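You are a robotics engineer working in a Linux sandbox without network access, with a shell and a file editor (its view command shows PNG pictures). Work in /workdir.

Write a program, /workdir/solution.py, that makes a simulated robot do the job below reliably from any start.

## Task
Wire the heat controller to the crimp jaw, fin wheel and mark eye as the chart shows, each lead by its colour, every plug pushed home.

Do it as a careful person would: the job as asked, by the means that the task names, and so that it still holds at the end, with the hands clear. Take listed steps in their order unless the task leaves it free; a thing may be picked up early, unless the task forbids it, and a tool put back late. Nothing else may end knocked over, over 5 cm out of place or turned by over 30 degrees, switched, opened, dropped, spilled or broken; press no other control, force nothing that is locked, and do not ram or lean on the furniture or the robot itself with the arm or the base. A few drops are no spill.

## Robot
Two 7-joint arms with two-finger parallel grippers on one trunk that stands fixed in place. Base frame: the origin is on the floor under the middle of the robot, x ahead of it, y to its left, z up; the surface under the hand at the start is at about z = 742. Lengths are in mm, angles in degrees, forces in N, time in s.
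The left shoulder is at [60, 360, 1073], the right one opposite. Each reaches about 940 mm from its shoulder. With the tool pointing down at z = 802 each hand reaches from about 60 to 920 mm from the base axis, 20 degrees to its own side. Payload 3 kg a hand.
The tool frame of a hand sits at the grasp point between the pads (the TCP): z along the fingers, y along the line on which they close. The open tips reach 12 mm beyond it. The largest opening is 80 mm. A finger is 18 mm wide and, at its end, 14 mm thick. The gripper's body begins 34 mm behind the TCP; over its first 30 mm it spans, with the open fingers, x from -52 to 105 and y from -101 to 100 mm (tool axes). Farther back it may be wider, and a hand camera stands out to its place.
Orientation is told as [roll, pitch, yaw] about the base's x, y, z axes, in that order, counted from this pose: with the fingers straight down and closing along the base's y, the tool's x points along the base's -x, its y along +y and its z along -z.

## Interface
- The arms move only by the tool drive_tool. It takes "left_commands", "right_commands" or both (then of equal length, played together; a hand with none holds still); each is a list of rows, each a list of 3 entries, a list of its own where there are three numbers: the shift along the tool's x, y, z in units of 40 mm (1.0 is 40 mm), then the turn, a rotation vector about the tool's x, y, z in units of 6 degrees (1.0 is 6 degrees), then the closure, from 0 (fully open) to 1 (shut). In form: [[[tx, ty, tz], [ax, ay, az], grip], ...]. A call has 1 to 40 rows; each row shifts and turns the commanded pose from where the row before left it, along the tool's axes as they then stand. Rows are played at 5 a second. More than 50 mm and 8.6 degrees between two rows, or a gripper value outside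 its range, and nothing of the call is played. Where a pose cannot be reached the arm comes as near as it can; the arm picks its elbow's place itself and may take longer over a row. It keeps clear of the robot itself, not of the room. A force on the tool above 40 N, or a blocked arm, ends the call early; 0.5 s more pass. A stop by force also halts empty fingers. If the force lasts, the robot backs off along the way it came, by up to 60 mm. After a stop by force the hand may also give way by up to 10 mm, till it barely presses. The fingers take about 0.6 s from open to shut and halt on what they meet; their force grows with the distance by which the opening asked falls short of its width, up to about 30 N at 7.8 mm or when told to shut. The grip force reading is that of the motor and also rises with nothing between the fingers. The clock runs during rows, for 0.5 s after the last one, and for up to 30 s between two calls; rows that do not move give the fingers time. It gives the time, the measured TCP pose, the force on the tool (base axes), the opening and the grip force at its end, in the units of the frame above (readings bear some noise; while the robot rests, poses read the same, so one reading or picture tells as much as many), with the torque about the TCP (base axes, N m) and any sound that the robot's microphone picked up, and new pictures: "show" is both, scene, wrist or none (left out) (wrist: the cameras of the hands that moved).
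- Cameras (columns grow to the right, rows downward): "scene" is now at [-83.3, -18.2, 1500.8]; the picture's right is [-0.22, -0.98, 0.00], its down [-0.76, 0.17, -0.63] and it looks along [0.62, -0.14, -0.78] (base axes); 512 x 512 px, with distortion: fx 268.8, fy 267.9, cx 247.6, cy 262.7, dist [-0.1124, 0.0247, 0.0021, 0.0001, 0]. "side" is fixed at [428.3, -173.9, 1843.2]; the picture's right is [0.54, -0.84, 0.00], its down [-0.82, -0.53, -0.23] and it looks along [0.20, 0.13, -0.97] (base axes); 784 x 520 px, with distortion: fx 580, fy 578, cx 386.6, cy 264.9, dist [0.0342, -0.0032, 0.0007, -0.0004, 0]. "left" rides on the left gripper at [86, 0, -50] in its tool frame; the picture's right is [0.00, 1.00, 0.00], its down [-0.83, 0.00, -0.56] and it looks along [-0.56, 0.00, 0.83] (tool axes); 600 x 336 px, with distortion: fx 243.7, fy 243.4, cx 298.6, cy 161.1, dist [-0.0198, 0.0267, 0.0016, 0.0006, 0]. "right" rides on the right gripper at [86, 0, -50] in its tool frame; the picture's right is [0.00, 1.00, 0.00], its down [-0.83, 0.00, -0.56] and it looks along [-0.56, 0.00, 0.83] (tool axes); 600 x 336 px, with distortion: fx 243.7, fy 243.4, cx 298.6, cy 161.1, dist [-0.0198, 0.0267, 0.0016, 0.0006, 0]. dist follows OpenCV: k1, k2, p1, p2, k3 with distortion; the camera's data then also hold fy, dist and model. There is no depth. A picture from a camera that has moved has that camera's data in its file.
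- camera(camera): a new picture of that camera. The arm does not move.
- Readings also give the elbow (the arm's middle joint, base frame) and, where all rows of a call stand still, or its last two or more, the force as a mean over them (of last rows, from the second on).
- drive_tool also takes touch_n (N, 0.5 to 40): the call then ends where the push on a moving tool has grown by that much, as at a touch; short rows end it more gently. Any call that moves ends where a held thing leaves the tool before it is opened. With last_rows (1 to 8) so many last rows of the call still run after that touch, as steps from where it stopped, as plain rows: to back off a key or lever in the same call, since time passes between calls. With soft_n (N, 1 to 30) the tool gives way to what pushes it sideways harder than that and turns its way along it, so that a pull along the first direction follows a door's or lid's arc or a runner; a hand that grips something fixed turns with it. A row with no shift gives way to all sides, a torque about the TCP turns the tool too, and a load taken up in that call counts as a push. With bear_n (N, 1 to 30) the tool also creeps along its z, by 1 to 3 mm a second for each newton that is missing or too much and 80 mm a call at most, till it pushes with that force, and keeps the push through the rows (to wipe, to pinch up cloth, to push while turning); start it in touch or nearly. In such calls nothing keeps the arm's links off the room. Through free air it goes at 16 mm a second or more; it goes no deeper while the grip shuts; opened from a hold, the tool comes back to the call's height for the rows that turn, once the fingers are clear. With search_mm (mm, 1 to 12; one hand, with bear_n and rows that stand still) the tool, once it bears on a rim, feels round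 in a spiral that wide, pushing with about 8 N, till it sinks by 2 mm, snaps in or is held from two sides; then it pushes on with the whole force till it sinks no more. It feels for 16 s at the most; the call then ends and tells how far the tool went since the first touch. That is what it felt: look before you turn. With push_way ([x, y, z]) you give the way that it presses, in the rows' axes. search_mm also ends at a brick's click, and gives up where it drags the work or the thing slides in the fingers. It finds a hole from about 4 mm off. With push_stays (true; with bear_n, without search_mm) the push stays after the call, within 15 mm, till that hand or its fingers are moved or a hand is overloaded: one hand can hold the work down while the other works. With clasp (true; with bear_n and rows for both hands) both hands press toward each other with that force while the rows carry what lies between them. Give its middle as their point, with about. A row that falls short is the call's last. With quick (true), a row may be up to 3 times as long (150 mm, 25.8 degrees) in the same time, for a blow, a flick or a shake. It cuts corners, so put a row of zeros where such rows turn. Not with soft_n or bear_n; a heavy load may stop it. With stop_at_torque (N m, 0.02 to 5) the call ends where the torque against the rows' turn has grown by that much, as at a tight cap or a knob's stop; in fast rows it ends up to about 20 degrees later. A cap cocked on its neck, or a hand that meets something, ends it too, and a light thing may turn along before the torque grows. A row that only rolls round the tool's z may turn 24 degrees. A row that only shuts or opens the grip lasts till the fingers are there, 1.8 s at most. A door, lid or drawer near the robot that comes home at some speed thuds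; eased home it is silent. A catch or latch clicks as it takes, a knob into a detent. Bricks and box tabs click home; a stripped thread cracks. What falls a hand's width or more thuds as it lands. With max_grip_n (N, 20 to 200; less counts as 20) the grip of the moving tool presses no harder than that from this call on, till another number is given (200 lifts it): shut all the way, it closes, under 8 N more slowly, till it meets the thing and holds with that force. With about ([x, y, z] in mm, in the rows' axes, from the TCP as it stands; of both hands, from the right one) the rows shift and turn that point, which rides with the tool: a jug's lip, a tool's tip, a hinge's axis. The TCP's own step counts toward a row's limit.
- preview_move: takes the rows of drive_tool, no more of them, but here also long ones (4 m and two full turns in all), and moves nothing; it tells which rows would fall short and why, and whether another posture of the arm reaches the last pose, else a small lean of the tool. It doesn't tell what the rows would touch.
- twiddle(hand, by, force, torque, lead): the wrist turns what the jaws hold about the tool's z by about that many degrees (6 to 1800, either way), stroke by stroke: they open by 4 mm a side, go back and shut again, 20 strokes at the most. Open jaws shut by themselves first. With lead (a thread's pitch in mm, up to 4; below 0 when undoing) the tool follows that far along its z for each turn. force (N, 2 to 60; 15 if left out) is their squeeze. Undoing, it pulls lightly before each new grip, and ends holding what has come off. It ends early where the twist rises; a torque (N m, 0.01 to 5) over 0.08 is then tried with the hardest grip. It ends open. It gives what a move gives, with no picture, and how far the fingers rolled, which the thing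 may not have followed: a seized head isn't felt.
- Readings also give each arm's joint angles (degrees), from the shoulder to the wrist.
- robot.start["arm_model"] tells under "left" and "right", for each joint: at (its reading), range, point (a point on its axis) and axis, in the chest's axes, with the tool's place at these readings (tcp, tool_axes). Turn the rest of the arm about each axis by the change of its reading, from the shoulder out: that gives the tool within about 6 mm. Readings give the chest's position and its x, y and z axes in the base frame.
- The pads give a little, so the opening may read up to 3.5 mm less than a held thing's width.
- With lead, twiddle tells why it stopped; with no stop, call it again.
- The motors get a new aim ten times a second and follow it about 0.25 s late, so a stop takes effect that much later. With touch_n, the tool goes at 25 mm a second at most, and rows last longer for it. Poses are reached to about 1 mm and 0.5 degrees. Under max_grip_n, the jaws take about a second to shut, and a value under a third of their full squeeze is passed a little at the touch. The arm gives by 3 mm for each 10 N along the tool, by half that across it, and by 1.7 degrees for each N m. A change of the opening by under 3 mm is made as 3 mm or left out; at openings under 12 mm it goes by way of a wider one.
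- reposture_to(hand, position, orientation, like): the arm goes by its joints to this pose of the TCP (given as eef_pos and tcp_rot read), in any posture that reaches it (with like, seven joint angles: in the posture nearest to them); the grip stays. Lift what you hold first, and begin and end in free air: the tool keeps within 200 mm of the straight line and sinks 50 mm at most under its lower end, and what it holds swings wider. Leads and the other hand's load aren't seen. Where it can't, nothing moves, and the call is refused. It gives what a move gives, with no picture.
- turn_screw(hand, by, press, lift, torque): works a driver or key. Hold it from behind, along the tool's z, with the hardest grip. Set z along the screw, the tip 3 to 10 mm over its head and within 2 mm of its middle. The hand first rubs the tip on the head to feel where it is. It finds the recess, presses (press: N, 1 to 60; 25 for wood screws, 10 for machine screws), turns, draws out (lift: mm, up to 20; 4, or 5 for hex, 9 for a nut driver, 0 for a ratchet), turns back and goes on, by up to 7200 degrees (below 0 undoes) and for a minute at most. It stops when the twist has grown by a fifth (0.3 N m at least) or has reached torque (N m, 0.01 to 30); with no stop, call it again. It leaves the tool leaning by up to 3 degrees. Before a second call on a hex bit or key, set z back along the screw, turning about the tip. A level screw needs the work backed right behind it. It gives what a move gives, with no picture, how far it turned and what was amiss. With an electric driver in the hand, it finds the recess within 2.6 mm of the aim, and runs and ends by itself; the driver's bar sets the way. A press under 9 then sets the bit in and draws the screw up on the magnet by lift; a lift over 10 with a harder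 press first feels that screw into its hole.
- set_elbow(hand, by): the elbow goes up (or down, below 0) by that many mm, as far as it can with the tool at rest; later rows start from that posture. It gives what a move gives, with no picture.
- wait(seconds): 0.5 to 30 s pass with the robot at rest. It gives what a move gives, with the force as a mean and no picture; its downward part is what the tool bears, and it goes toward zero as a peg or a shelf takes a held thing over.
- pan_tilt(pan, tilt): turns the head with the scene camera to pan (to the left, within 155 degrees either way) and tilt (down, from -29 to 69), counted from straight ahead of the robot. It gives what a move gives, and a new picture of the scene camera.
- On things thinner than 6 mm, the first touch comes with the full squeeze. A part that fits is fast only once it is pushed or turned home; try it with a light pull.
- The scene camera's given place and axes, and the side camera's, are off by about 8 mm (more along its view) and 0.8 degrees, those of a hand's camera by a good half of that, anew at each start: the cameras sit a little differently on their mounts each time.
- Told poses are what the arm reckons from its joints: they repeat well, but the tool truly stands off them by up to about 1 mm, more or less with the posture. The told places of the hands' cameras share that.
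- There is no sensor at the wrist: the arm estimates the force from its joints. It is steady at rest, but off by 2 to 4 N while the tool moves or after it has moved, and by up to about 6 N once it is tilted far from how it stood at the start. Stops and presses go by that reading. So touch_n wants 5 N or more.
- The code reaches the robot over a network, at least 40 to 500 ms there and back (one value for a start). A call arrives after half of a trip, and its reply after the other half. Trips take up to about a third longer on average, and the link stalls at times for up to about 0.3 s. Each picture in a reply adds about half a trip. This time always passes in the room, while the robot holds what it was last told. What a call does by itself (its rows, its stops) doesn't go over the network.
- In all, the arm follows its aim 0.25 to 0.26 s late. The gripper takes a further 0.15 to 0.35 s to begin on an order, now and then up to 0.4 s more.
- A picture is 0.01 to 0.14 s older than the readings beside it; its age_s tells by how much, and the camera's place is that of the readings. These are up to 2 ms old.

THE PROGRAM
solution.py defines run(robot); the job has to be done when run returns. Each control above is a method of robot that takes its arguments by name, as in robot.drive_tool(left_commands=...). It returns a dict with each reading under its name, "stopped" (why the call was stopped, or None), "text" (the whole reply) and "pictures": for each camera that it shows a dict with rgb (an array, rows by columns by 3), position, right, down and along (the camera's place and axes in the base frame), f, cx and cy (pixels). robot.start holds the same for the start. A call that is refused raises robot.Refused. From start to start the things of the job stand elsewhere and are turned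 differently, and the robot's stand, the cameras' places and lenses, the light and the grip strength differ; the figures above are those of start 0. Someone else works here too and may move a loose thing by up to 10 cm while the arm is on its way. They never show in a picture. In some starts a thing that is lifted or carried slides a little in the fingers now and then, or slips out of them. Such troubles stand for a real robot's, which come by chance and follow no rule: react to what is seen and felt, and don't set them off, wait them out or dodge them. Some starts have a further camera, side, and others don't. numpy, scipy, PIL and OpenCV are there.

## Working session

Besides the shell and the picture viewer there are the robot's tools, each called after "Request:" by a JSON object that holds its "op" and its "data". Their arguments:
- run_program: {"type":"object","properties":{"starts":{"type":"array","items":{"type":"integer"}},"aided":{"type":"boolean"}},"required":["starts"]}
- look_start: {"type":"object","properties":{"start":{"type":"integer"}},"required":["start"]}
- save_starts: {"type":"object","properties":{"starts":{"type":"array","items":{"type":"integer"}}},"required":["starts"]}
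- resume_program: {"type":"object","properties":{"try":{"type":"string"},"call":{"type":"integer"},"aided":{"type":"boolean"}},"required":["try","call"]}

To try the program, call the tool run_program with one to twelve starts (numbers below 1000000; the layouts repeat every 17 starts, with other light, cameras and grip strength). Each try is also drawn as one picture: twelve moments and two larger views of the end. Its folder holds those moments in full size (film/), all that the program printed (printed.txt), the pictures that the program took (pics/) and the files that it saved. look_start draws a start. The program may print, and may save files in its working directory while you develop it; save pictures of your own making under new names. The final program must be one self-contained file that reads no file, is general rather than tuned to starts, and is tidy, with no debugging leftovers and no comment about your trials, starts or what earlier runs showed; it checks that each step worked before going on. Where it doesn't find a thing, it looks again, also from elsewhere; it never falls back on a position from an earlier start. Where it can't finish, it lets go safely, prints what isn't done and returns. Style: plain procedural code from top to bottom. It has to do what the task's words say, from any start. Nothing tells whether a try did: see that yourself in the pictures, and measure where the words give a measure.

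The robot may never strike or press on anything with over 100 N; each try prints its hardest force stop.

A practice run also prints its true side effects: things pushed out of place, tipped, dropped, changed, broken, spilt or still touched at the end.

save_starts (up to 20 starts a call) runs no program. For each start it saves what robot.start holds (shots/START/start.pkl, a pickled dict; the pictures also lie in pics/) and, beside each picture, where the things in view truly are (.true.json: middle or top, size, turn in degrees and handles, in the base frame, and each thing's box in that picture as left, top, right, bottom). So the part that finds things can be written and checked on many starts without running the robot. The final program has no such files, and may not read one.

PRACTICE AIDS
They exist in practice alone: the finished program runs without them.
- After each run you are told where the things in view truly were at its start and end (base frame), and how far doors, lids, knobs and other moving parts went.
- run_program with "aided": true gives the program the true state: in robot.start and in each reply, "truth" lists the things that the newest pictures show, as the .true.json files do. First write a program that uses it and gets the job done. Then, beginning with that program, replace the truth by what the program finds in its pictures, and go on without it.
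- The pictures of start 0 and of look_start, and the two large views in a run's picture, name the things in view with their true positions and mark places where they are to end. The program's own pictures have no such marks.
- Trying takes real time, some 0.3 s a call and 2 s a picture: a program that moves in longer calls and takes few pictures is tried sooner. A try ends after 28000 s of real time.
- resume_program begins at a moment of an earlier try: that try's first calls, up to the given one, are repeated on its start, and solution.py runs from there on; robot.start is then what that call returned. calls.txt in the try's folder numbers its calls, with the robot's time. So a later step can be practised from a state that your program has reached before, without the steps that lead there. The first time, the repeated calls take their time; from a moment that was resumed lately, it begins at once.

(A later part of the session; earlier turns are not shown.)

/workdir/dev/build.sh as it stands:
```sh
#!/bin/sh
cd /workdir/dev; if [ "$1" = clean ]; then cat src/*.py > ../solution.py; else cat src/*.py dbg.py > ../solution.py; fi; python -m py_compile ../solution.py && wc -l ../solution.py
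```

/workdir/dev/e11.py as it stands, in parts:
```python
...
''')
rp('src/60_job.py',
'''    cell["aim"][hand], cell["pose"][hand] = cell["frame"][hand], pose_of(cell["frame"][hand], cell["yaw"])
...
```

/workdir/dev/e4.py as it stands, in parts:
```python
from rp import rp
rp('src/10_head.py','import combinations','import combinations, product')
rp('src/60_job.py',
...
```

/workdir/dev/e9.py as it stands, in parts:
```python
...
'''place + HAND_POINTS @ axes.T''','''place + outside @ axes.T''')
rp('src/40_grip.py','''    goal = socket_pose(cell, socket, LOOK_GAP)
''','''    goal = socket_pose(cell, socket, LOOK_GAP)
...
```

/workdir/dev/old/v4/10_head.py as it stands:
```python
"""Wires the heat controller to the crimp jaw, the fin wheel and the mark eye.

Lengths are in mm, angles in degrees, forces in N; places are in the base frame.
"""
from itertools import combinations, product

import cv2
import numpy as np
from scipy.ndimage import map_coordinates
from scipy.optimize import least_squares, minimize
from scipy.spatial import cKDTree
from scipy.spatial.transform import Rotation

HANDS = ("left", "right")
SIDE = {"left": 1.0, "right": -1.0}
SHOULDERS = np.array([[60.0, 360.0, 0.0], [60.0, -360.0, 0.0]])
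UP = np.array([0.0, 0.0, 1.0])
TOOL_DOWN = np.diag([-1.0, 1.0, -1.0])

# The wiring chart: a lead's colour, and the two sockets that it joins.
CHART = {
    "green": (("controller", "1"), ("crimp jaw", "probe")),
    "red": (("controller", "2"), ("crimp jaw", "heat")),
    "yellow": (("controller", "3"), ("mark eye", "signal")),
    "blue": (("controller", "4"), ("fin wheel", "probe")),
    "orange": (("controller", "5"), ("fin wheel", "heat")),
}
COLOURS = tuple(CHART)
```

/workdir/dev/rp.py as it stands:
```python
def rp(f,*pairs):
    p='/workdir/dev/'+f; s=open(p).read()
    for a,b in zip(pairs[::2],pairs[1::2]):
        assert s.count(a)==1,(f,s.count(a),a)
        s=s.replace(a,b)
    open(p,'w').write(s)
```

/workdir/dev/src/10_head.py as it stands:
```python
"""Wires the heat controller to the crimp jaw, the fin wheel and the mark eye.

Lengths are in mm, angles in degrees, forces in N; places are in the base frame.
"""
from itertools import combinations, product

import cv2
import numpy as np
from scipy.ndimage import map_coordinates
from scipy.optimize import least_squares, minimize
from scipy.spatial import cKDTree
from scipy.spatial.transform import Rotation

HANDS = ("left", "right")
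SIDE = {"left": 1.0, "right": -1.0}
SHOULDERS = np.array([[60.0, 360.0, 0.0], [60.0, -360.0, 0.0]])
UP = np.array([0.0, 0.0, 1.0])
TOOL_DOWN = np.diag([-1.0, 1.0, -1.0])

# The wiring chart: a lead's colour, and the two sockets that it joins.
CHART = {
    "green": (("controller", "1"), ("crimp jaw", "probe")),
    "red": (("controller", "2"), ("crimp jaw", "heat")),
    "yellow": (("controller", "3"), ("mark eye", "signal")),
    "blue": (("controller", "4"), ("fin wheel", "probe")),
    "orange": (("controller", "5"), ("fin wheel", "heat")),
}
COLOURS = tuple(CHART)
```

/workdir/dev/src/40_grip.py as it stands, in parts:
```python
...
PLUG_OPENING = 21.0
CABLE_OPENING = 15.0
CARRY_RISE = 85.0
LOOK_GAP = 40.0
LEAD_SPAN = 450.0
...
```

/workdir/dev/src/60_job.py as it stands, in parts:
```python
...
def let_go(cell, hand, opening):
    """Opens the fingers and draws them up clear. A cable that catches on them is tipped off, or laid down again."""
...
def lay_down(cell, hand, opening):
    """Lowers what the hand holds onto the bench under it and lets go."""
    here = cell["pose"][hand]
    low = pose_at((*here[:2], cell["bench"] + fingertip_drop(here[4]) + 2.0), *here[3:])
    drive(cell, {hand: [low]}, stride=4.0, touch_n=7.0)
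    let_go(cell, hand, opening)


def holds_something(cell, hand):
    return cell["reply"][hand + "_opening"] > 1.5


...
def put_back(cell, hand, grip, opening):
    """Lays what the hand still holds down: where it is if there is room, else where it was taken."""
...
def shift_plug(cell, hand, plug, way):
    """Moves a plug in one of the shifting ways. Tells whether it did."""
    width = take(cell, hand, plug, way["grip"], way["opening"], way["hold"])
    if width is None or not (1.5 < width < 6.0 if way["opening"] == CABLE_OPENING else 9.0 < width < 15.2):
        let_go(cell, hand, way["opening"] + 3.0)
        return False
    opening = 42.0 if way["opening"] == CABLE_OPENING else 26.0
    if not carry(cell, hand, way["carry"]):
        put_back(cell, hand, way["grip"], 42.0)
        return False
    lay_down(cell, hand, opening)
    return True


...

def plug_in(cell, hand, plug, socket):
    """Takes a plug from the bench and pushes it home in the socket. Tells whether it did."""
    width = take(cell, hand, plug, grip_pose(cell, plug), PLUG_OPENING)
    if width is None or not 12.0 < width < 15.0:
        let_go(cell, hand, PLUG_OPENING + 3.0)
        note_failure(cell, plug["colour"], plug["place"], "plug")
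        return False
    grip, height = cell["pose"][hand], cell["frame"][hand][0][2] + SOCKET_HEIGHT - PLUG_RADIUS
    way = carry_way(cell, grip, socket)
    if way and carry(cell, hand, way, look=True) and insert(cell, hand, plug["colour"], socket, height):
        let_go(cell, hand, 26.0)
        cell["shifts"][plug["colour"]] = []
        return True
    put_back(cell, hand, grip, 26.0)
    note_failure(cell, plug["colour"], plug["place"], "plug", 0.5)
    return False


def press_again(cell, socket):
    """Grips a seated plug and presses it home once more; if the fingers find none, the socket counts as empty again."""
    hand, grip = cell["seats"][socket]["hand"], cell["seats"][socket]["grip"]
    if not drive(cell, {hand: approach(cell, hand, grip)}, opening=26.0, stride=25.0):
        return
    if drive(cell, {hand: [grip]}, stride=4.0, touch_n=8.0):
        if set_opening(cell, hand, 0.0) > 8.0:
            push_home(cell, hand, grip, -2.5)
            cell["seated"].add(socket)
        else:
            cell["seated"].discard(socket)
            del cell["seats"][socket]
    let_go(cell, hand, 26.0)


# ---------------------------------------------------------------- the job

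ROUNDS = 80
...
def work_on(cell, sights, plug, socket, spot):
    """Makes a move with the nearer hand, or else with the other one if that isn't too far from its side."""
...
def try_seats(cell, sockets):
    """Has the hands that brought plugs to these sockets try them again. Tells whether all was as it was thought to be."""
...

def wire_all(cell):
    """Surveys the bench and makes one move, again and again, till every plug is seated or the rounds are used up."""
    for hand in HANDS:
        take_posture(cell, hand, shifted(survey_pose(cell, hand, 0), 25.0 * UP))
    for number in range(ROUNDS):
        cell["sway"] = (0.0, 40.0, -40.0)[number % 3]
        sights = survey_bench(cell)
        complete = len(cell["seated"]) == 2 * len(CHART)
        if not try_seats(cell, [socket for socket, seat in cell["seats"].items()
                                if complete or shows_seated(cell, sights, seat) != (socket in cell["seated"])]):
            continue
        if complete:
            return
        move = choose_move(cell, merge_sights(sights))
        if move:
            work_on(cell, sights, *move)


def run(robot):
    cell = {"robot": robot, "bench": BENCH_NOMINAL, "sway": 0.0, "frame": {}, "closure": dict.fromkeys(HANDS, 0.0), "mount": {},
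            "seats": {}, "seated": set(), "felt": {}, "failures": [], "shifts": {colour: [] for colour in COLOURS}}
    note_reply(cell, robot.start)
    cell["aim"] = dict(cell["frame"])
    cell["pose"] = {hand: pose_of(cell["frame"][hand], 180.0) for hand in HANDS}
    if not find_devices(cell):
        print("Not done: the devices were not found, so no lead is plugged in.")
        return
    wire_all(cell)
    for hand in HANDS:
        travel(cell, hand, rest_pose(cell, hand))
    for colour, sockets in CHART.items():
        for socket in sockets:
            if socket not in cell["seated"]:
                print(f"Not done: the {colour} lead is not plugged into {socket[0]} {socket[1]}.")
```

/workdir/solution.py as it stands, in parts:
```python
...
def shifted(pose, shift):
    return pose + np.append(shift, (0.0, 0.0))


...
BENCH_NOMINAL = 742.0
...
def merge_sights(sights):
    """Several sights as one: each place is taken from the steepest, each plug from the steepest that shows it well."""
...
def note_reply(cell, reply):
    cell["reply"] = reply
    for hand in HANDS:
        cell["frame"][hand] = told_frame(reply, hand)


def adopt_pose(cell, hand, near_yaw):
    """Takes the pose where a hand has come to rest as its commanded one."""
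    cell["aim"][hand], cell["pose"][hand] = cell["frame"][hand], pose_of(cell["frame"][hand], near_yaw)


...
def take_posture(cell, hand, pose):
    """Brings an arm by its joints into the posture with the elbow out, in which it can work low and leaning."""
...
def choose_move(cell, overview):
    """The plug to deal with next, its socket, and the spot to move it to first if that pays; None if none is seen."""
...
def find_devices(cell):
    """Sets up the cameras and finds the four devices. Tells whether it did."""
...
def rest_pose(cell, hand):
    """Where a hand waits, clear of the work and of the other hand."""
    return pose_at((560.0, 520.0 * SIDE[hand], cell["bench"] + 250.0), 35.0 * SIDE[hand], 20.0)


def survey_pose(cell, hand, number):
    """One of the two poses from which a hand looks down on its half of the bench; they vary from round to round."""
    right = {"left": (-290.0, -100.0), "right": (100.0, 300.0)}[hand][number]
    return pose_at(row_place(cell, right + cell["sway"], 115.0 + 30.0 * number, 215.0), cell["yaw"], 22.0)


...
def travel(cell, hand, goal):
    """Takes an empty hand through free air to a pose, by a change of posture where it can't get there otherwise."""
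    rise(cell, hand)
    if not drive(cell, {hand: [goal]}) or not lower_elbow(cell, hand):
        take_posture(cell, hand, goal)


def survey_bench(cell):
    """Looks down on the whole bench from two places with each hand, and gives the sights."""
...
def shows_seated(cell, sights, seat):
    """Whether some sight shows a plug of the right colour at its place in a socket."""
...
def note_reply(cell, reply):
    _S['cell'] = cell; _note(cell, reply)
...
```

```bash
cd /workdir/dev; cat > e12.py <<'E'
from rp import rp
s=open('src/60_job.py').read()
a=s.index('def press_again'); b=s.index('# ---------------------------------------------------------------- the job')
pa=s[a:b]; s=s[:a]+s[b:]; i=s.index('def plug_in'); s=s[:i]+pa+s[i:]
a=s.index('def wire_all')
s=s[:a]+'''def wire_all(cell):
    """Surveys the bench and makes one move, round after round; once all plugs are in, it presses each home again."""
    for hand in HANDS:
        take_posture(cell, hand, shifted(survey_pose(cell, hand, 0), 25.0 * UP))
    pressed = False
    for number in range(ROUNDS):
        cell["sway"] = (0.0, 40.0, -40.0)[number % 3]
        sights = survey_bench(cell)
        doubtful = [socket for socket, seat in cell["seats"].items()
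                    if shows_seated(cell, sights, seat) != (socket in cell["seated"])]
        if not try_seats(cell, doubtful):
            pressed = False
        elif len(cell["seated"]) < 2 * len(CHART):
            move = choose_move(cell, merge_sights(sights))
            if move:
                work_on(cell, sights, *move)
        elif not pressed:
            pressed = try_seats(cell, list(cell["seats"]))
        else:
            return


def stand_clear(cell):
    """Lays down what a hand still holds, and takes both hands away from the work."""
    for hand in HANDS:
        if cell["closure"][hand] == 1.0 and holds_something(cell, hand):
            lay_down(cell, hand, FREE_OPENING)
        travel(cell, hand, rest_pose(cell, hand))


def run(robot):
    cell = {
        "robot": robot,
        "frame": {},                                    # each hand's measured place and axes
        "aim": {}, "pose": {},                          # what it was last told, as a frame and as a pose
        "closure": dict.fromkeys(HANDS, 0.0),
        "mount": {},                                    # how far its camera stands off the told place
        "bench": BENCH_NOMINAL, "felt": {},             # the bench's height, and what each hand felt it to be
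        "sway": 0.0,                                    # how far aside this round's survey is made
        "seats": {},                                    # the sockets that a plug was pushed at
        "seated": set(),                                # those where it is home
        "failures": [],                                 # looks and grips that came to nothing
        "shifts": {colour: [] for colour in COLOURS},   # where a lead's loose plugs were moved to
    }
    note_reply(cell, robot.start)
    for hand in HANDS:
        adopt_pose(cell, hand, 180.0)
    if not find_devices(cell):
        print("Not done: the devices were not found, so no lead is plugged in.")
        return
    try:
        wire_all(cell)
    except robot.Refused as refusal:
        print(f"Stopped, as a move was refused: {refusal}")
    stand_clear(cell)
    for colour, sockets in CHART.items():
        for socket in sockets:
            if socket not in cell["seated"]:
                print(f"Not done: the {colour} lead is not plugged into {socket[0]} {socket[1]}.")
'''
open('src/60_job.py','w').write(s)
rp('src/60_job.py','''        let_go(cell, hand, 26.0)
        cell["shifts"][plug["colour"]] = []
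        return True
    put_back(cell, hand, grip, 26.0)''','''        let_go(cell, hand, FREE_OPENING)
        if socket not in cell["seated"]:
            press_again(cell, socket)
        cell["shifts"][plug["colour"]] = []
        return socket in cell["seated"]
    put_back(cell, hand, grip, FREE_OPENING)''',
'opening=26.0, stride','opening=FREE_OPENING, stride',
'''            del cell["seats"][socket]
    let_go(cell, hand, 26.0)''','''            del cell["seats"][socket]
    let_go(cell, hand, FREE_OPENING)''',
'''CABLE_OPENING else 26.0''','''CABLE_OPENING else FREE_OPENING''')
rp('src/40_grip.py','CABLE_OPENING = 15.0\n','CABLE_OPENING = 15.0\nFREE_OPENING = 26.0\n')
rp('src/10_head.py','''Lengths are in mm''','''The hands' cameras first find the four devices. Then, in each round, they survey the leads on the bench, a plan
picks the plug that hinders the rest least, and one hand either plugs it in or moves it to where it can be taken.

Lengths are in mm''')
E
python e12.py; ./build.sh clean; python -m pyflakes ../solution.py 2>&1 | head; awk 'length>120{print FILENAME":"FNR": "$0}' src/*.py | sed 's/^src\///'; python - <<'E'
import ast,re
s=open('/workdir/solution.py').read(); t=ast.parse(s)
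names=[n.name for n in t.body if isinstance(n,ast.FunctionDef)]+[x.id for n in t.body if isinstance(n,ast.Assign) for x in n.targets]+[a.asname or a.name for n in t.body if isinstance(n,(ast.Import,ast.ImportFrom)) for a in n.names]
print('unused',[n for n in names if len(re.findall(r'\b'+n+r'\b',s))<2])
for f in t.body:
    if isinstance(f,ast.FunctionDef):
        st={n.id for n in ast.walk(f) if isinstance(n,ast.Name) and isinstance(n.ctx,ast.Store)}|{a.arg for a in f.args.args}; ld={n.id for n in ast.walk(f) if isinstance(n,ast.Name) and isinstance(n.ctx,ast.Load)}
        if st-ld-{'_'}: print(f.name,st-ld-{'_'})
E
```

```text
1653 ../solution.py
python3.13: No module named pyflakes
35_leads.py:53:     """For each colour, the share of each pixel that such a lead covers; what is thick is judged as a plug, the rest as cable."""
35_leads.py:93:                    method="Nelder-Mead", options={"initial_simplex": start + np.vstack([np.zeros(3), np.diag([1.5, 1.5, 7])]),
35_leads.py:150:     """The hues where red gives way to orange and orange to yellow, each for plugs and for cables, whose shade differs."""
35_leads.py:157:                                 np.arange(rear, front)) for rear, front, half in ((-13.0, 5.0, 4.0), (-60.0, -35.0, 8.0))]
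35_leads.py:162:     support = np.sqrt(np.exp(-((samples[:, 0, None, None] - WARM_HUES - shifts[:, None]) / 5.0) ** 2).sum(axis=0)).sum(axis=1)
35_leads.py:194:     ranges = np.array([np.linalg.norm(grid - sight["view"]["place"], axis=2) + 1e4 * ~sight["inside"] for sight in sights])
35_leads.py:203:     """The lower lead, the upper lead and the place of each crossing: the lower one has a gap, filled by the upper one."""
35_leads.py:211:             filled, upper = max((np.count_nonzero(numbers[upper][between]), upper) for upper in COLOURS if upper != lower)
38_move.py:116:         note_reply(cell, cell["robot"].drive_tool(**{hand + "_commands": [[[0, 0, 0], [0, 0, 0], cell["closure"][hand]]]}))
40_grip.py:21:                if (failure["colour"], failure["kind"]) == (colour, kind) and np.linalg.norm(failure["place"][:2] - place[:2]) < 14.0)
40_grip.py:25:     """The places around a plug that cables cover, which of them are of its own lead, and those that other plugs cover."""
40_grip.py:27:     own = np.concatenate([np.full(len(places), colour == plug["colour"]) for colour, places in sight["covered"].items()])
40_grip.py:73:     """Whether a plug can be taken as it lies and brought straight to its socket; less room will do once shifts were tried."""
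40_grip.py:76:             and abs(grip[3] - cell["yaw"]) < 85.0 and crowding(things_in_the_way(sight, plug), grip, PLUG_OPENING) < leeway
40_grip.py:81:     """What speaks against a hold: its distance from the plug, earlier tries, and another cable that runs in under it."""
40_grip.py:85:             + 120.0 * failures_at(cell, plug["colour"], hold["place"], "hold") + 3.0 * shared * (hold["distance"] > 30.0))
40_grip.py:98:     """The poses from a grip to where the plug is laid; it is first drawn back from under cables and from the devices."""
40_grip.py:118:             cost = holding_cost(cell, things, plug, hold) + weight * crowding(things, grip, opening) + 0.5 * abs(tilt - 15.0)
40_grip.py:122:                 ways.append({"cost": cost + 0.2 * np.abs([turned, flip, detour]).sum() + laying_cost(cell, plug, hold, laid),
45_plan.py:65:     """The cost of bringing an end to a goal past the other leg, or of shoving it back along its own: either twists the lead."""
45_plan.py:79:     overhangs = [np.add.outer([lead["homes"][end] + 14j for end in (0, 1) if state >> end & 1], np.arange(-90.0, 91.0, 30.0)).ravel()
45_plan.py:83:     faces = np.concatenate([np.arange(low[0] - 15.0, high[0] + 25.0, 20.0) - 1j * (high[1] - 6.0) for low, high in device_boxes(cell)])
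45_plan.py:84:     own = np.array([hindrance(takes[:, [move]], np.concatenate([legs[state][1 - end, :12], overhangs[state], faces]), 20.0)[0]
45_plan.py:158:             "state": sum(1 << end for end in (0, 1) if end not in plugs), "lay": {"ends": ends, "heads": heads, "bend": bend},
45_plan.py:163:     """The loose plugs whose leg crosses this end's, each with the crossing nearest to the plugs and the cost of passing it.
45_plan.py:210:             changed[index, other], changed[other, index] = clash(trial[index], leads[other]), clash(dict(leads[other], under=[lead["colour"]]), trial[index])
45_plan.py:213:             cost += drag(lead, lead["legs"][lead["state"]], trial[index]["legs"][lead["state"]], leads[other])[leads[other]["state"]]
45_plan.py:214:             cost += 1.5 * hindrance(np.array([[spot], [lay["heads"][end]]]), leads[other]["points"][leads[other]["state"]], 25.0)[0]
45_plan.py:216:         yield cost + order_costs(trial, changed).min(), {"place": place, "yaw": cell["yaw"] + 0.6 * np.angle(lay["heads"][end] / 1j, deg=True)}
45_plan.py:225:     ends = [(index, end, plug, lead["sockets"][end]) for index, lead in enumerate(leads) for end, plug in lead["plugs"].items()]
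55_look.py:19:     for x, z, pairs in ((480.0, 1000.0, ((40.0, -400.0), (300.0, -130.0))), (430.0, 960.0, ((170.0, -260.0), (420.0, 0.0)))):
55_look.py:30:     for out, up, pairs in ((140.0, 195.0, ((-130.0, 330.0), (-300.0, 130.0))), (190.0, 165.0, ((-380.0, 420.0), (-200.0, 230.0)))):
55_look.py:34:         fits = {name: fit_device(name, controller if name == "controller" else search_beside(name, controller, views[first:]),
55_look.py:40:             cell["white"] = {hand: bench_colour(cell, [view for view, (owner, _) in zip(views, pictures) if owner == hand])
60_job.py:67:         strip = plane_grid(np.append(grip[:2], cell["bench"] + 3.0), rightward(grip[3]), ahead(grip[3]), across, np.arange(-6.0, 6.1))
60_job.py:87:     """Leans the hand over and back, so that a cable slides off the finger on that side. Tells whether there was room."""
60_job.py:132:     """Carries what the hand holds along a way, and tells whether it got there; if it is held back, it gives way a little."""
60_job.py:151:     if row_measures(cell, here[:3])[1] < 100.0 or clearance(cell, [here, np.append(here[:2], np.append(grip[2], here[3:]))]) < 4.0:
60_job.py:178:     edge = place + (PLUG_RADIUS - GRIP_RISE) * UP + (along[..., None] + 7.0) * ahead(yaw) + across[..., None] * rightward(yaw)
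60_job.py:220:     return bool(cell["reply"]["stopped"]) and (heard_snap(cell) or (short < NOSE - 2.5 and push_home(cell, hand, home, short)))
60_job.py:289:     """Has one hand plug a plug in, or move it to the spot if one is given. Tells whether the other hand need not try."""
60_job.py:331:     """Has the hands that brought plugs to these sockets try them again. Tells whether all was as it was thought to be."""
unused ['run']
```

```bash
cd /workdir/dev && cat build.sh && wc -l src/*.py && awk 'length>120{print FILENAME":"FNR": "$0}' src/*.py
```

```text
#!/bin/sh
cd /workdir/dev; if [ "$1" = clean ]; then cat src/*.py > ../solution.py; else cat src/*.py dbg.py > ../solution.py; fi; python -m py_compile ../solution.py && wc -l ../solution.py
   31 src/10_head.py
  155 src/20_geom.py
  174 src/30_dev.py
  231 src/35_leads.py
  163 src/38_move.py
  130 src/40_grip.py
  243 src/45_plan.py
  123 src/55_look.py
  403 src/60_job.py
 1653 total
src/35_leads.py:53:     """For each colour, the share of each pixel that such a lead covers; what is thick is judged as a plug, the rest as cable."""
src/35_leads.py:93:                    method="Nelder-Mead", options={"initial_simplex": start + np.vstack([np.zeros(3), np.diag([1.5, 1.5, 7])]),
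src/35_leads.py:150:     """The hues where red gives way to orange and orange to yellow, each for plugs and for cables, whose shade differs."""
src/35_leads.py:157:                                 np.arange(rear, front)) for rear, front, half in ((-13.0, 5.0, 4.0), (-60.0, -35.0, 8.0))]
src/35_leads.py:162:     support = np.sqrt(np.exp(-((samples[:, 0, None, None] - WARM_HUES - shifts[:, None]) / 5.0) ** 2).sum(axis=0)).sum(axis=1)
src/35_leads.py:194:     ranges = np.array([np.linalg.norm(grid - sight["view"]["place"], axis=2) + 1e4 * ~sight["inside"] for sight in sights])
src/35_leads.py:203:     """The lower lead, the upper lead and the place of each crossing: the lower one has a gap, filled by the upper one."""
src/35_leads.py:211:             filled, upper = max((np.count_nonzero(numbers[upper][between]), upper) for upper in COLOURS if upper != lower)
src/38_move.py:116:         note_reply(cell, cell["robot"].drive_tool(**{hand + "_commands": [[[0, 0, 0], [0, 0, 0], cell["closure"][hand]]]}))
src/40_grip.py:21:                if (failure["colour"], failure["kind"]) == (colour, kind) and np.linalg.norm(failure["place"][:2] - place[:2]) < 14.0)
src/40_grip.py:25:     """The places around a plug that cables cover, which of them are of its own lead, and those that other plugs cover."""
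src/40_grip.py:27:     own = np.concatenate([np.full(len(places), colour == plug["colour"]) for colour, places in sight["covered"].items()])
src/40_grip.py:73:     """Whether a plug can be taken as it lies and brought straight to its socket; less room will do once shifts were tried."""
src/40_grip.py:76:             and abs(grip[3] - cell["yaw"]) < 85.0 and crowding(things_in_the_way(sight, plug), grip, PLUG_OPENING) < leeway
src/40_grip.py:81:     """What speaks against a hold: its distance from the plug, earlier tries, and another cable that runs in under it."""
src/40_grip.py:85:             + 120.0 * failures_at(cell, plug["colour"], hold["place"], "hold") + 3.0 * shared * (hold["distance"] > 30.0))
src/40_grip.py:98:     """The poses from a grip to where the plug is laid; it is first drawn back from under cables and from the devices."""
src/40_grip.py:118:             cost = holding_cost(cell, things, plug, hold) + weight * crowding(things, grip, opening) + 0.5 * abs(tilt - 15.0)
src/40_grip.py:122:                 ways.append({"cost": cost + 0.2 * np.abs([turned, flip, detour]).sum() + laying_cost(cell, plug, hold, laid),
src/45_plan.py:65:     """The cost of bringing an end to a goal past the other leg, or of shoving it back along its own: either twists the lead."""
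src/45_plan.py:79:     overhangs = [np.add.outer([lead["homes"][end] + 14j for end in (0, 1) if state >> end & 1], np.arange(-90.0, 91.0, 30.0)).ravel()
src/45_plan.py:83:     faces = np.concatenate([np.arange(low[0] - 15.0, high[0] + 25.0, 20.0) - 1j * (high[1] - 6.0) for low, high in device_boxes(cell)])
src/45_plan.py:84:     own = np.array([hindrance(takes[:, [move]], np.concatenate([legs[state][1 - end, :12], overhangs[state], faces]), 20.0)[0]
src/45_plan.py:158:             "state": sum(1 << end for end in (0, 1) if end not in plugs), "lay": {"ends": ends, "heads": heads, "bend": bend},
src/45_plan.py:163:     """The loose plugs whose leg crosses this end's, each with the crossing nearest to the plugs and the cost of passing it.
src/45_plan.py:210:             changed[index, other], changed[other, index] = clash(trial[index], leads[other]), clash(dict(leads[other], under=[lead["colour"]]), trial[index])
src/45_plan.py:213:             cost += drag(lead, lead["legs"][lead["state"]], trial[index]["legs"][lead["state"]], leads[other])[leads[other]["state"]]
src/45_plan.py:214:             cost += 1.5 * hindrance(np.array([[spot], [lay["heads"][end]]]), leads[other]["points"][leads[other]["state"]], 25.0)[0]
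src/45_plan.py:216:         yield cost + order_costs(trial, changed).min(), {"place": place, "yaw": cell["yaw"] + 0.6 * np.angle(lay["heads"][end] / 1j, deg=True)}
src/45_plan.py:225:     ends = [(index, end, plug, lead["sockets"][end]) for index, lead in enumerate(leads) for end, plug in lead["plugs"].items()]
src/55_look.py:19:     for x, z, pairs in ((480.0, 1000.0, ((40.0, -400.0), (300.0, -130.0))), (430.0, 960.0, ((170.0, -260.0), (420.0, 0.0)))):
src/55_look.py:30:     for out, up, pairs in ((140.0, 195.0, ((-130.0, 330.0), (-300.0, 130.0))), (190.0, 165.0, ((-380.0, 420.0), (-200.0, 230.0)))):
src/55_look.py:34:         fits = {name: fit_device(name, controller if name == "controller" else search_beside(name, controller, views[first:]),
src/55_look.py:40:             cell["white"] = {hand: bench_colour(cell, [view for view, (owner, _) in zip(views, pictures) if owner == hand])
src/60_job.py:67:         strip = plane_grid(np.append(grip[:2], cell["bench"] + 3.0), rightward(grip[3]), ahead(grip[3]), across, np.arange(-6.0, 6.1))
src/60_job.py:87:     """Leans the hand over and back, so that a cable slides off the finger on that side. Tells whether there was room."""
src/60_job.py:132:     """Carries what the hand holds along a way, and tells whether it got there; if it is held back, it gives way a little."""
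src/60_job.py:151:     if row_measures(cell, here[:3])[1] < 100.0 or clearance(cell, [here, np.append(here[:2], np.append(grip[2], here[3:]))]) < 4.0:
src/60_job.py:178:     edge = place + (PLUG_RADIUS - GRIP_RISE) * UP + (along[..., None] + 7.0) * ahead(yaw) + across[..., None] * rightward(yaw)
src/60_job.py:220:     return bool(cell["reply"]["stopped"]) and (heard_snap(cell) or (short < NOSE - 2.5 and push_home(cell, hand, home, short)))
src/60_job.py:289:     """Has one hand plug a plug in, or move it to the spot if one is given. Tells whether the other hand need not try."""
src/60_job.py:331:     """Has the hands that brought plugs to these sockets try them again. Tells whether all was as it was thought to be."""
```

```bash
cd /workdir/dev && mkdir -p old/v5 && cp src/*.py old/v5/ && cat src/10_head.py src/20_geom.py src/30_dev.py
```

```text
"""Wires the heat controller to the crimp jaw, the fin wheel and the mark eye.

The hands' cameras first find the four devices. Then, in each round, they survey the leads on the bench, a plan
picks the plug that hinders the rest least, and one hand either plugs it in or moves it to where it can be taken.

Lengths are in mm, angles in degrees, forces in N; places are in the base frame.
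"""
from itertools import combinations, product

import cv2
import numpy as np
from scipy.ndimage import map_coordinates
from scipy.optimize import least_squares, minimize
from scipy.spatial import cKDTree
from scipy.spatial.transform import Rotation

HANDS = ("left", "right")
SIDE = {"left": 1.0, "right": -1.0}
SHOULDERS = np.array([[60.0, 360.0, 0.0], [60.0, -360.0, 0.0]])
UP = np.array([0.0, 0.0, 1.0])
TOOL_DOWN = np.diag([-1.0, 1.0, -1.0])

# The wiring chart: a lead's colour, and the two sockets that it joins.
CHART = {
    "green": (("controller", "1"), ("crimp jaw", "probe")),
    "red": (("controller", "2"), ("crimp jaw", "heat")),
    "yellow": (("controller", "3"), ("mark eye", "signal")),
    "blue": (("controller", "4"), ("fin wheel", "probe")),
    "orange": (("controller", "5"), ("fin wheel", "heat")),
}
COLOURS = tuple(CHART)


# ---------------------------------------------------------------- geometry

def turn(axis, angle):
    return Rotation.from_euler(axis, angle, degrees=True).as_matrix()


def ahead(yaw):
    return np.array([np.cos(np.radians(yaw)), np.sin(np.radians(yaw)), 0.0])


def rightward(yaw):
    return ahead(yaw - 90.0)


def bearing(vector):
    return float(np.degrees(np.arctan2(vector[1], vector[0])))


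def wrap(angle):
    return (angle + 180.0) % 360.0 - 180.0


def ramp(value, low, high):
    return np.clip((value - low) / (high - low), 0.0, 1.0)


def pose_at(place, yaw, tilt):
    """A hand's pose: its camera is on the side toward yaw, and its fingers lean that way by tilt."""
    return np.array([*place, yaw, tilt], float)


def shifted(pose, shift):
    return pose + np.append(shift, (0.0, 0.0))


def frame_of(pose):
    return pose[:3], turn("z", pose[3]) @ turn("y", -pose[4]) @ TOOL_DOWN @ turn("z", 180.0)


def pose_of(frame, near_yaw):
    place, axes = frame
    yaw = near_yaw + wrap(bearing(axes[:, 1]) + 90.0 - near_yaw)
    return pose_at(place, yaw, np.degrees(np.arctan2(axes[:, 2] @ ahead(yaw), -axes[2, 2])))


def poses_along(start, goals, stride, swing):
    """Steps that lead from start through the goals, none longer than stride or turning by more than swing."""
    poses = []
    for goal in goals:
        change = goal - start
        count = int(np.ceil(max(np.linalg.norm(change[:3]) / stride, np.hypot(*change[3:]) / swing, 0.5)))
        poses.extend(np.linspace(start, goal, count + 1)[1:])
        start = goal
    return poses


def along_and_across(points, place, yaw):
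    return (points - place) @ ahead(yaw), (points - place) @ rightward(yaw)


def told_frame(reply, hand):
    axes = Rotation.from_euler("xyz", reply[hand + "_tcp_rot"], degrees=True).as_matrix() @ TOOL_DOWN
    return np.array(reply[hand + "_eef_pos"], float), axes


def angle_between(axes, other):
    return float(np.degrees(Rotation.from_matrix(axes.T @ other).magnitude()))


# ---------------------------------------------------------------- pictures

def make_view(picture, mount_error=(0.0, 0.0, 0.0)):
    """A picture with its camera; mount_error is given in the camera's own axes."""
    left, _, right = np.linalg.svd(np.array([picture["right"], picture["down"], picture["along"]], float))
    axes = left @ right
    rgb = np.asarray(picture["rgb"], np.float32)
    return {"rgb": rgb, "log": np.log(rgb.mean(axis=2) + 12.0), "axes": axes,
            "place": np.array(picture["position"], float) + np.asarray(mount_error) @ axes,
            "focal": np.array([picture["f"], picture.get("fy", picture["f"])]),
            "centre": np.array([picture["cx"], picture["cy"]]),
            "dist": np.array(picture.get("dist", np.zeros(5)), float)}


def project(view, points):
    """The pixels of points, and whether they lie in the picture."""
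    local = (points - view["place"]) @ view["axes"].T
    depth = np.maximum(local[..., 2], 1.0)
    x, y = np.clip(local[..., 0] / depth, -3, 3), np.clip(local[..., 1] / depth, -3, 3)
    k1, k2, p1, p2, k3 = view["dist"]
    r = x * x + y * y
    gain = 1 + r * (k1 + r * (k2 + r * k3))
    u = view["focal"][0] * (x * gain + 2 * p1 * x * y + p2 * (r + 2 * x * x)) + view["centre"][0]
    v = view["focal"][1] * (y * gain + p1 * (r + 2 * y * y) + 2 * p2 * x * y) + view["centre"][1]
    height, width = view["log"].shape
    return u, v, (local[..., 2] > 1) & (u >= 0) & (v >= 0) & (u <= width - 1) & (v <= height - 1)


def sample(view, image, points):
    u, v, _ = project(view, points)
    return map_coordinates(image, [v, u], order=1, mode="nearest")


def plane_grid(origin, across, along, columns, rows):
    return origin + columns[None, :, None] * across + rows[:, None, None] * along


def rectify(view, image, grid):
    """The image as it falls on a grid of points, and which of them are in the picture."""
    u, v, inside = project(view, grid)
    return cv2.remap(image, u.astype(np.float32), v.astype(np.float32), cv2.INTER_LINEAR,
                     borderMode=cv2.BORDER_REPLICATE), inside


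def blur(image, sigma):
    return cv2.GaussianBlur(image, (0, 0), sigma)


def finger_edges(opening):
    """Points on the fingers' edges (tool axes), with the way to their brighter side and a weight."""
    edges = (((9, 8.75, -3.5), (9, 8.75, 9.0), (0, 1, 0), 1.0),
             ((6, 8.0, -4.9), (-7, 8.0, -4.9), (0, 0.55, -0.83), 1.0),
             ((9, 13.75, -3.5), (9, 13.75, 9.0), (0, -1, 0), 0.5),
             ((9, 16.0, -6.0), (9, 22.5, -15.6), (0, -0.83, -0.55), 0.5),
             ((9, 9.7, 10.6), (9, 12.8, 10.6), (0, 0, -1), 0.3))
    points, ways, weights = [], [], []
    for side in (1, -1):
        mirror = np.array([1, side, 1])
        for first, last, way, weight in edges:
            points.append((np.linspace(first, last, 8) + [0, opening / 2, 0]) * mirror)
            ways.append(np.tile(way * mirror, (8, 1)))
            weights.append(np.full(8, weight))
    return np.concatenate(points), np.concatenate(ways), np.concatenate(weights)


def find_mount_error(reply, hand):
    """How far a hand's camera stands off its told place, from where its fingers show, and the fit's contrast."""
    view = make_view(reply["pictures"][hand])
    place, axes = told_frame(reply, hand)
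    points, ways, weights = finger_edges(reply[hand + "_opening"])
    points, ways = place + points @ axes.T, ways @ axes.T

    def contrast(errors, image, reach):
        moved = points - (errors @ view["axes"])[..., None, :]
        step = sample(view, image, moved + reach * ways) - sample(view, image, moved - reach * ways)
        return np.tanh(step / 1.5) @ weights / weights.sum()

    span = np.arange(-14.0, 14.1, 1.0)
    errors = np.stack(np.meshgrid(span, span, 2 * span), axis=-1).reshape(-1, 3)
    error = errors[np.argmax(contrast(errors, blur(view["log"], 1.2), 1.3))]
    image = blur(view["log"], 0.8)
    fit = minimize(lambda e: -contrast(e, image, 0.5), error, method="Nelder-Mead",
                   options={"initial_simplex": error + np.vstack([np.zeros(3), 0.7 * np.eye(3)]), "xatol": 0.02})
    return fit.x, float(contrast(fit.x, image, 1.3))


# ---------------------------------------------------------------- the devices

SOCKET_HEIGHT = 45.0
BENCH_NOMINAL = 742.0

# Faces are told from the middle of their row of sockets: to the right and up. A patch is
# (left, right, bottom, top, brightness); a solid is (half width, front, back, top), counted back from the face.
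DEVICES = {
    "controller": {
        "sockets": {"1": -90.0, "2": -45.0, "3": 0.0, "4": 45.0, "5": 90.0},
        "face": (121.0, -34.0, 82.0), "paint": (0.75, 0.74, 0.68),
        "patches": [(-95, -25, 42, 72, 0.05), (25, 95, 42, 72, 0.05)]
                   + [(u - 12, u + 12, 13.5, 29.5, 0.85) for u in range(-90, 91, 45)]
                   + [(u - 3, u + 3, 16.5, 26.5, 0.45) for u in range(-90, 91, 45)],
        "solids": [(126.0, 0.0, 110.0, 105.0)]},
    "crimp jaw": {
        "sockets": {"heat": -26.0, "probe": 26.0},
        "face": (62.0, -33.0, 53.0), "paint": (0.14, 0.24, 0.32),
        "patches": [(-60, 60, 33, 50, 0.85), (-48.5, -3.5, 14, 28, 0.85), (3.5, 48.5, 14, 28, 0.85),
                    (-43, 43, 36.5, 46.5, 0.5), (-42.5, -9.5, 17, 25, 0.5), (8, 44, 17.5, 24.5, 0.5)],
        "solids": [(64.0, 0.0, 80.0, 56.0), (60.0, 18.0, 65.0, 92.0)]},
    "fin wheel": {
        "sockets": {"heat": -26.0, "probe": 26.0},
        "face": (58.0, -33.0, 53.0), "paint": (0.07, 0.22, 0.08),
        "patches": [(-56.5, 56.5, 33, 50, 0.85), (-48.5, -3.5, 14, 28, 0.85), (3.5, 48.5, 14, 28, 0.85),
                    (-43, 43, 36.5, 46.5, 0.5), (-42.5, -9.5, 17, 25, 0.5), (8, 44, 17.5, 24.5, 0.5)],
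        "solids": [(61.0, 0.0, 80.0, 56.0), (54.0, 10.0, 65.0, 85.0)]},
    "mark eye": {
        "sockets": {"signal": 0.0},
        "face": (29.0, -33.0, 53.0), "paint": (0.06, 0.06, 0.07),
        "patches": [(-26.5, 26.5, 33, 50, 0.85), (-22.5, 22.5, 14, 28, 0.85),
                    (-22, 22, 38.5, 44.5, 0.5), (-19, 19, 17.5, 24.5, 0.5)],
        "solids": [(32.0, 0.0, 80.0, 56.0), (16.0, 15.0, 70.0, 92.0)]},
}


def draw_face(name, step):
    """How a device's face looks, at step mm a pixel, with its columns' and rows' places."""
    device = DEVICES[name]
    half, bottom, top = device["face"]
    columns = step * np.arange(-int(half / step), int(half / step) + 1)
    rows = step * np.arange(int(top / step), int(bottom / step) - 1, -1)
    fine = (np.arange(4) - 1.5) / 4 * step
    u, v = np.meshgrid((columns[:, None] + fine).ravel(), (rows[:, None] - fine).ravel())
    face = np.empty(u.shape + (3,), np.float32)
    face[:] = device["paint"]
    for left, right, low, high, brightness in device["patches"]:
        face[(u > left) & (u < right) & (v > low) & (v < high)] = brightness
    for offset in device["sockets"].values():
        radius = np.hypot(u - offset, v)
        face[(radius > 7.5) & (radius < 10.0)] = 0.3
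        face[radius < 4.6] = 0.02
    return cv2.resize(face, (len(columns), len(rows)), interpolation=cv2.INTER_AREA), columns, rows


def tint(rgb):
    grey = np.mean(rgb, axis=-1, keepdims=True)
    return (rgb - grey) / (grey + 0.05)


def search_device(name, views, planes, reach):
    """Where a device's face shows best, by pattern and paint, in upright planes given as (point, yaw)."""
    step = 3.0
    face, face_columns, face_rows = draw_face(name, step)
    pattern = blur(np.sqrt(face).mean(axis=2), 0.7)
    columns = np.arange(-reach, reach, step)
    rows = np.arange(face_rows[0] + 24.0, face_rows[-1] - 25.0, -step)
    images = [np.sqrt(blur(view["rgb"], 0.7) / 255.0) for view in views]
    best = {"score": -9.0}
    for point, yaw in planes:
        grid = plane_grid(point, rightward(yaw), UP, columns, rows)
        strips = [rectify(view, image, grid) for view, image in zip(views, images)]
        seen = sum(inside.astype(np.float32) for _, inside in strips)
        merged = sum(strip * inside[..., None] for strip, inside in strips) / np.maximum(seen, 1.0)[..., None]
        scores = cv2.matchTemplate(merged.mean(axis=2), pattern, cv2.TM_CCOEFF_NORMED)
        paint = tint(cv2.blur(merged, (19, 5)))[len(face_rows) - 5:, len(face_columns) // 2:]
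        paint = paint[:scores.shape[0], :scores.shape[1]]
        scores -= 0.6 * np.linalg.norm(paint - tint(np.sqrt(DEVICES[name]["paint"])), axis=2)
        scores -= cv2.matchTemplate((seen == 0).astype(np.float32), np.ones_like(pattern), cv2.TM_CCORR)
        row, column = np.unravel_index(np.argmax(scores), scores.shape)
        if scores[row, column] > best["score"]:
            best = {"score": float(scores[row, column]), "yaw": yaw,
                    "place": grid[row, column] - face_columns[0] * rightward(yaw) - face_rows[0] * UP}
    return best


def search_controller(views):
    level = (BENCH_NOMINAL + SOCKET_HEIGHT) * UP
    planes = [(distance * ahead(yaw) + level, yaw)
              for yaw in np.arange(-36.0, 37.0, 9.0) for distance in np.arange(560.0, 1000.0, 9.0)]
    return search_device("controller", views, planes, 750.0)


def search_beside(name, controller, views):
    """Looks for a device in the row that the controller stands in."""
    planes = [(controller["place"] + depth * ahead(controller["yaw"]), controller["yaw"])
              for depth in np.arange(-48.0, 49.0, 6.0)]
    return search_device(name, views, planes, 560.0)


def fit_device(name, guess, views):
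    """Refines a device's place and yaw till its drawn face matches every view that shows it whole."""
    step = 1.0
    face, columns, rows = draw_face(name, step)
    values = np.append(guess["place"], guess["yaw"])

    def grid_at(values):
        return plane_grid(values[:3], rightward(values[3]), UP, columns, rows)

    def standard(patch):
        return ((patch - patch.mean()) / (patch.std() + 1e-6)).ravel()

    def misfit(values, sigma):
        grid = grid_at(values)
        pattern = standard(blur(np.sqrt(face).mean(axis=2), sigma + 0.5))
        return np.concatenate([standard(blur(sample(view, image, grid), sigma)) - pattern
                               for view, image in zip(views, images)])

    views = [view for view in views if project(view, grid_at(values))[2].mean() > 0.98]
    if len(views) < 2:
        return None
    images = [np.sqrt(view["rgb"]).mean(axis=2) for view in views]
    for sigma in (3.0, 1.0):
        fit = least_squares(misfit, values, args=(sigma,), loss="soft_l1", f_scale=0.5, max_nfev=25)
        values = fit.x
    return {"place": values[:3], "yaw": float(values[3]), "score": float(1 - np.mean(fit.fun ** 2) / 2)}


def socket_place(cell, socket):
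    name, label = socket
    return cell["devices"][name] + DEVICES[name]["sockets"][label] * rightward(cell["yaw"])


def row_place(cell, right, out, up):
    """A place told from the controller: to the right, out from its face, and up from the bench."""
    place = cell["devices"]["controller"] + right * rightward(cell["yaw"]) - out * ahead(cell["yaw"])
    return np.append(place[:2], cell["bench"] + up)


def row_measures(cell, points):
    """The inverse of row_place."""
    along, across = along_and_across(points, cell["devices"]["controller"], cell["yaw"])
    return np.stack([across, -along, points[..., 2] - cell["bench"]], axis=-1)


def device_boxes(cell):
    """The devices' solids as their lowest and highest row measures."""
    boxes = []
    for name, place in cell["devices"].items():
        right, out, _ = row_measures(cell, place)
        for half, front, back, top in DEVICES[name]["solids"]:
            boxes.append([[right - half, out - back, 0.0], [right + half, out - front, SOCKET_HEIGHT + top]])
    return np.array(boxes)


def find_socket(cell, view, socket, guess):
    """Where a socket is, by its ring and label in a close picture, or None."""
    step, yaw = 0.5, cell["yaw"]
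    face, columns, rows = draw_face(socket[0], step)
    columns = columns - DEVICES[socket[0]]["sockets"][socket[1]]
    pattern = np.sqrt(face).mean(axis=2)[(rows > -14) & (rows < 31)][:, np.abs(columns) < 25]
    rows, columns = rows[(rows > -14) & (rows < 31)], columns[np.abs(columns) < 25]
    pattern, image = blur(pattern, 1.5), np.sqrt(view["rgb"]).mean(axis=2)
    wide = np.arange(columns[0] - 12.0, columns[-1] + 12.1, step)
    best = (0.6, None)
    for depth in np.arange(-12.0, 12.1, 0.5):
        origin = guess + depth * ahead(yaw)
        strip = blur(rectify(view, image, plane_grid(origin, rightward(yaw), UP, wide, rows))[0], 1.0)
        scores = cv2.matchTemplate(strip, pattern, cv2.TM_CCOEFF_NORMED)[0]
        if scores.max() > best[0]:
            best = (scores.max(), origin + (wide[np.argmax(scores)] - columns[0]) * rightward(yaw))
    return best[1]
```

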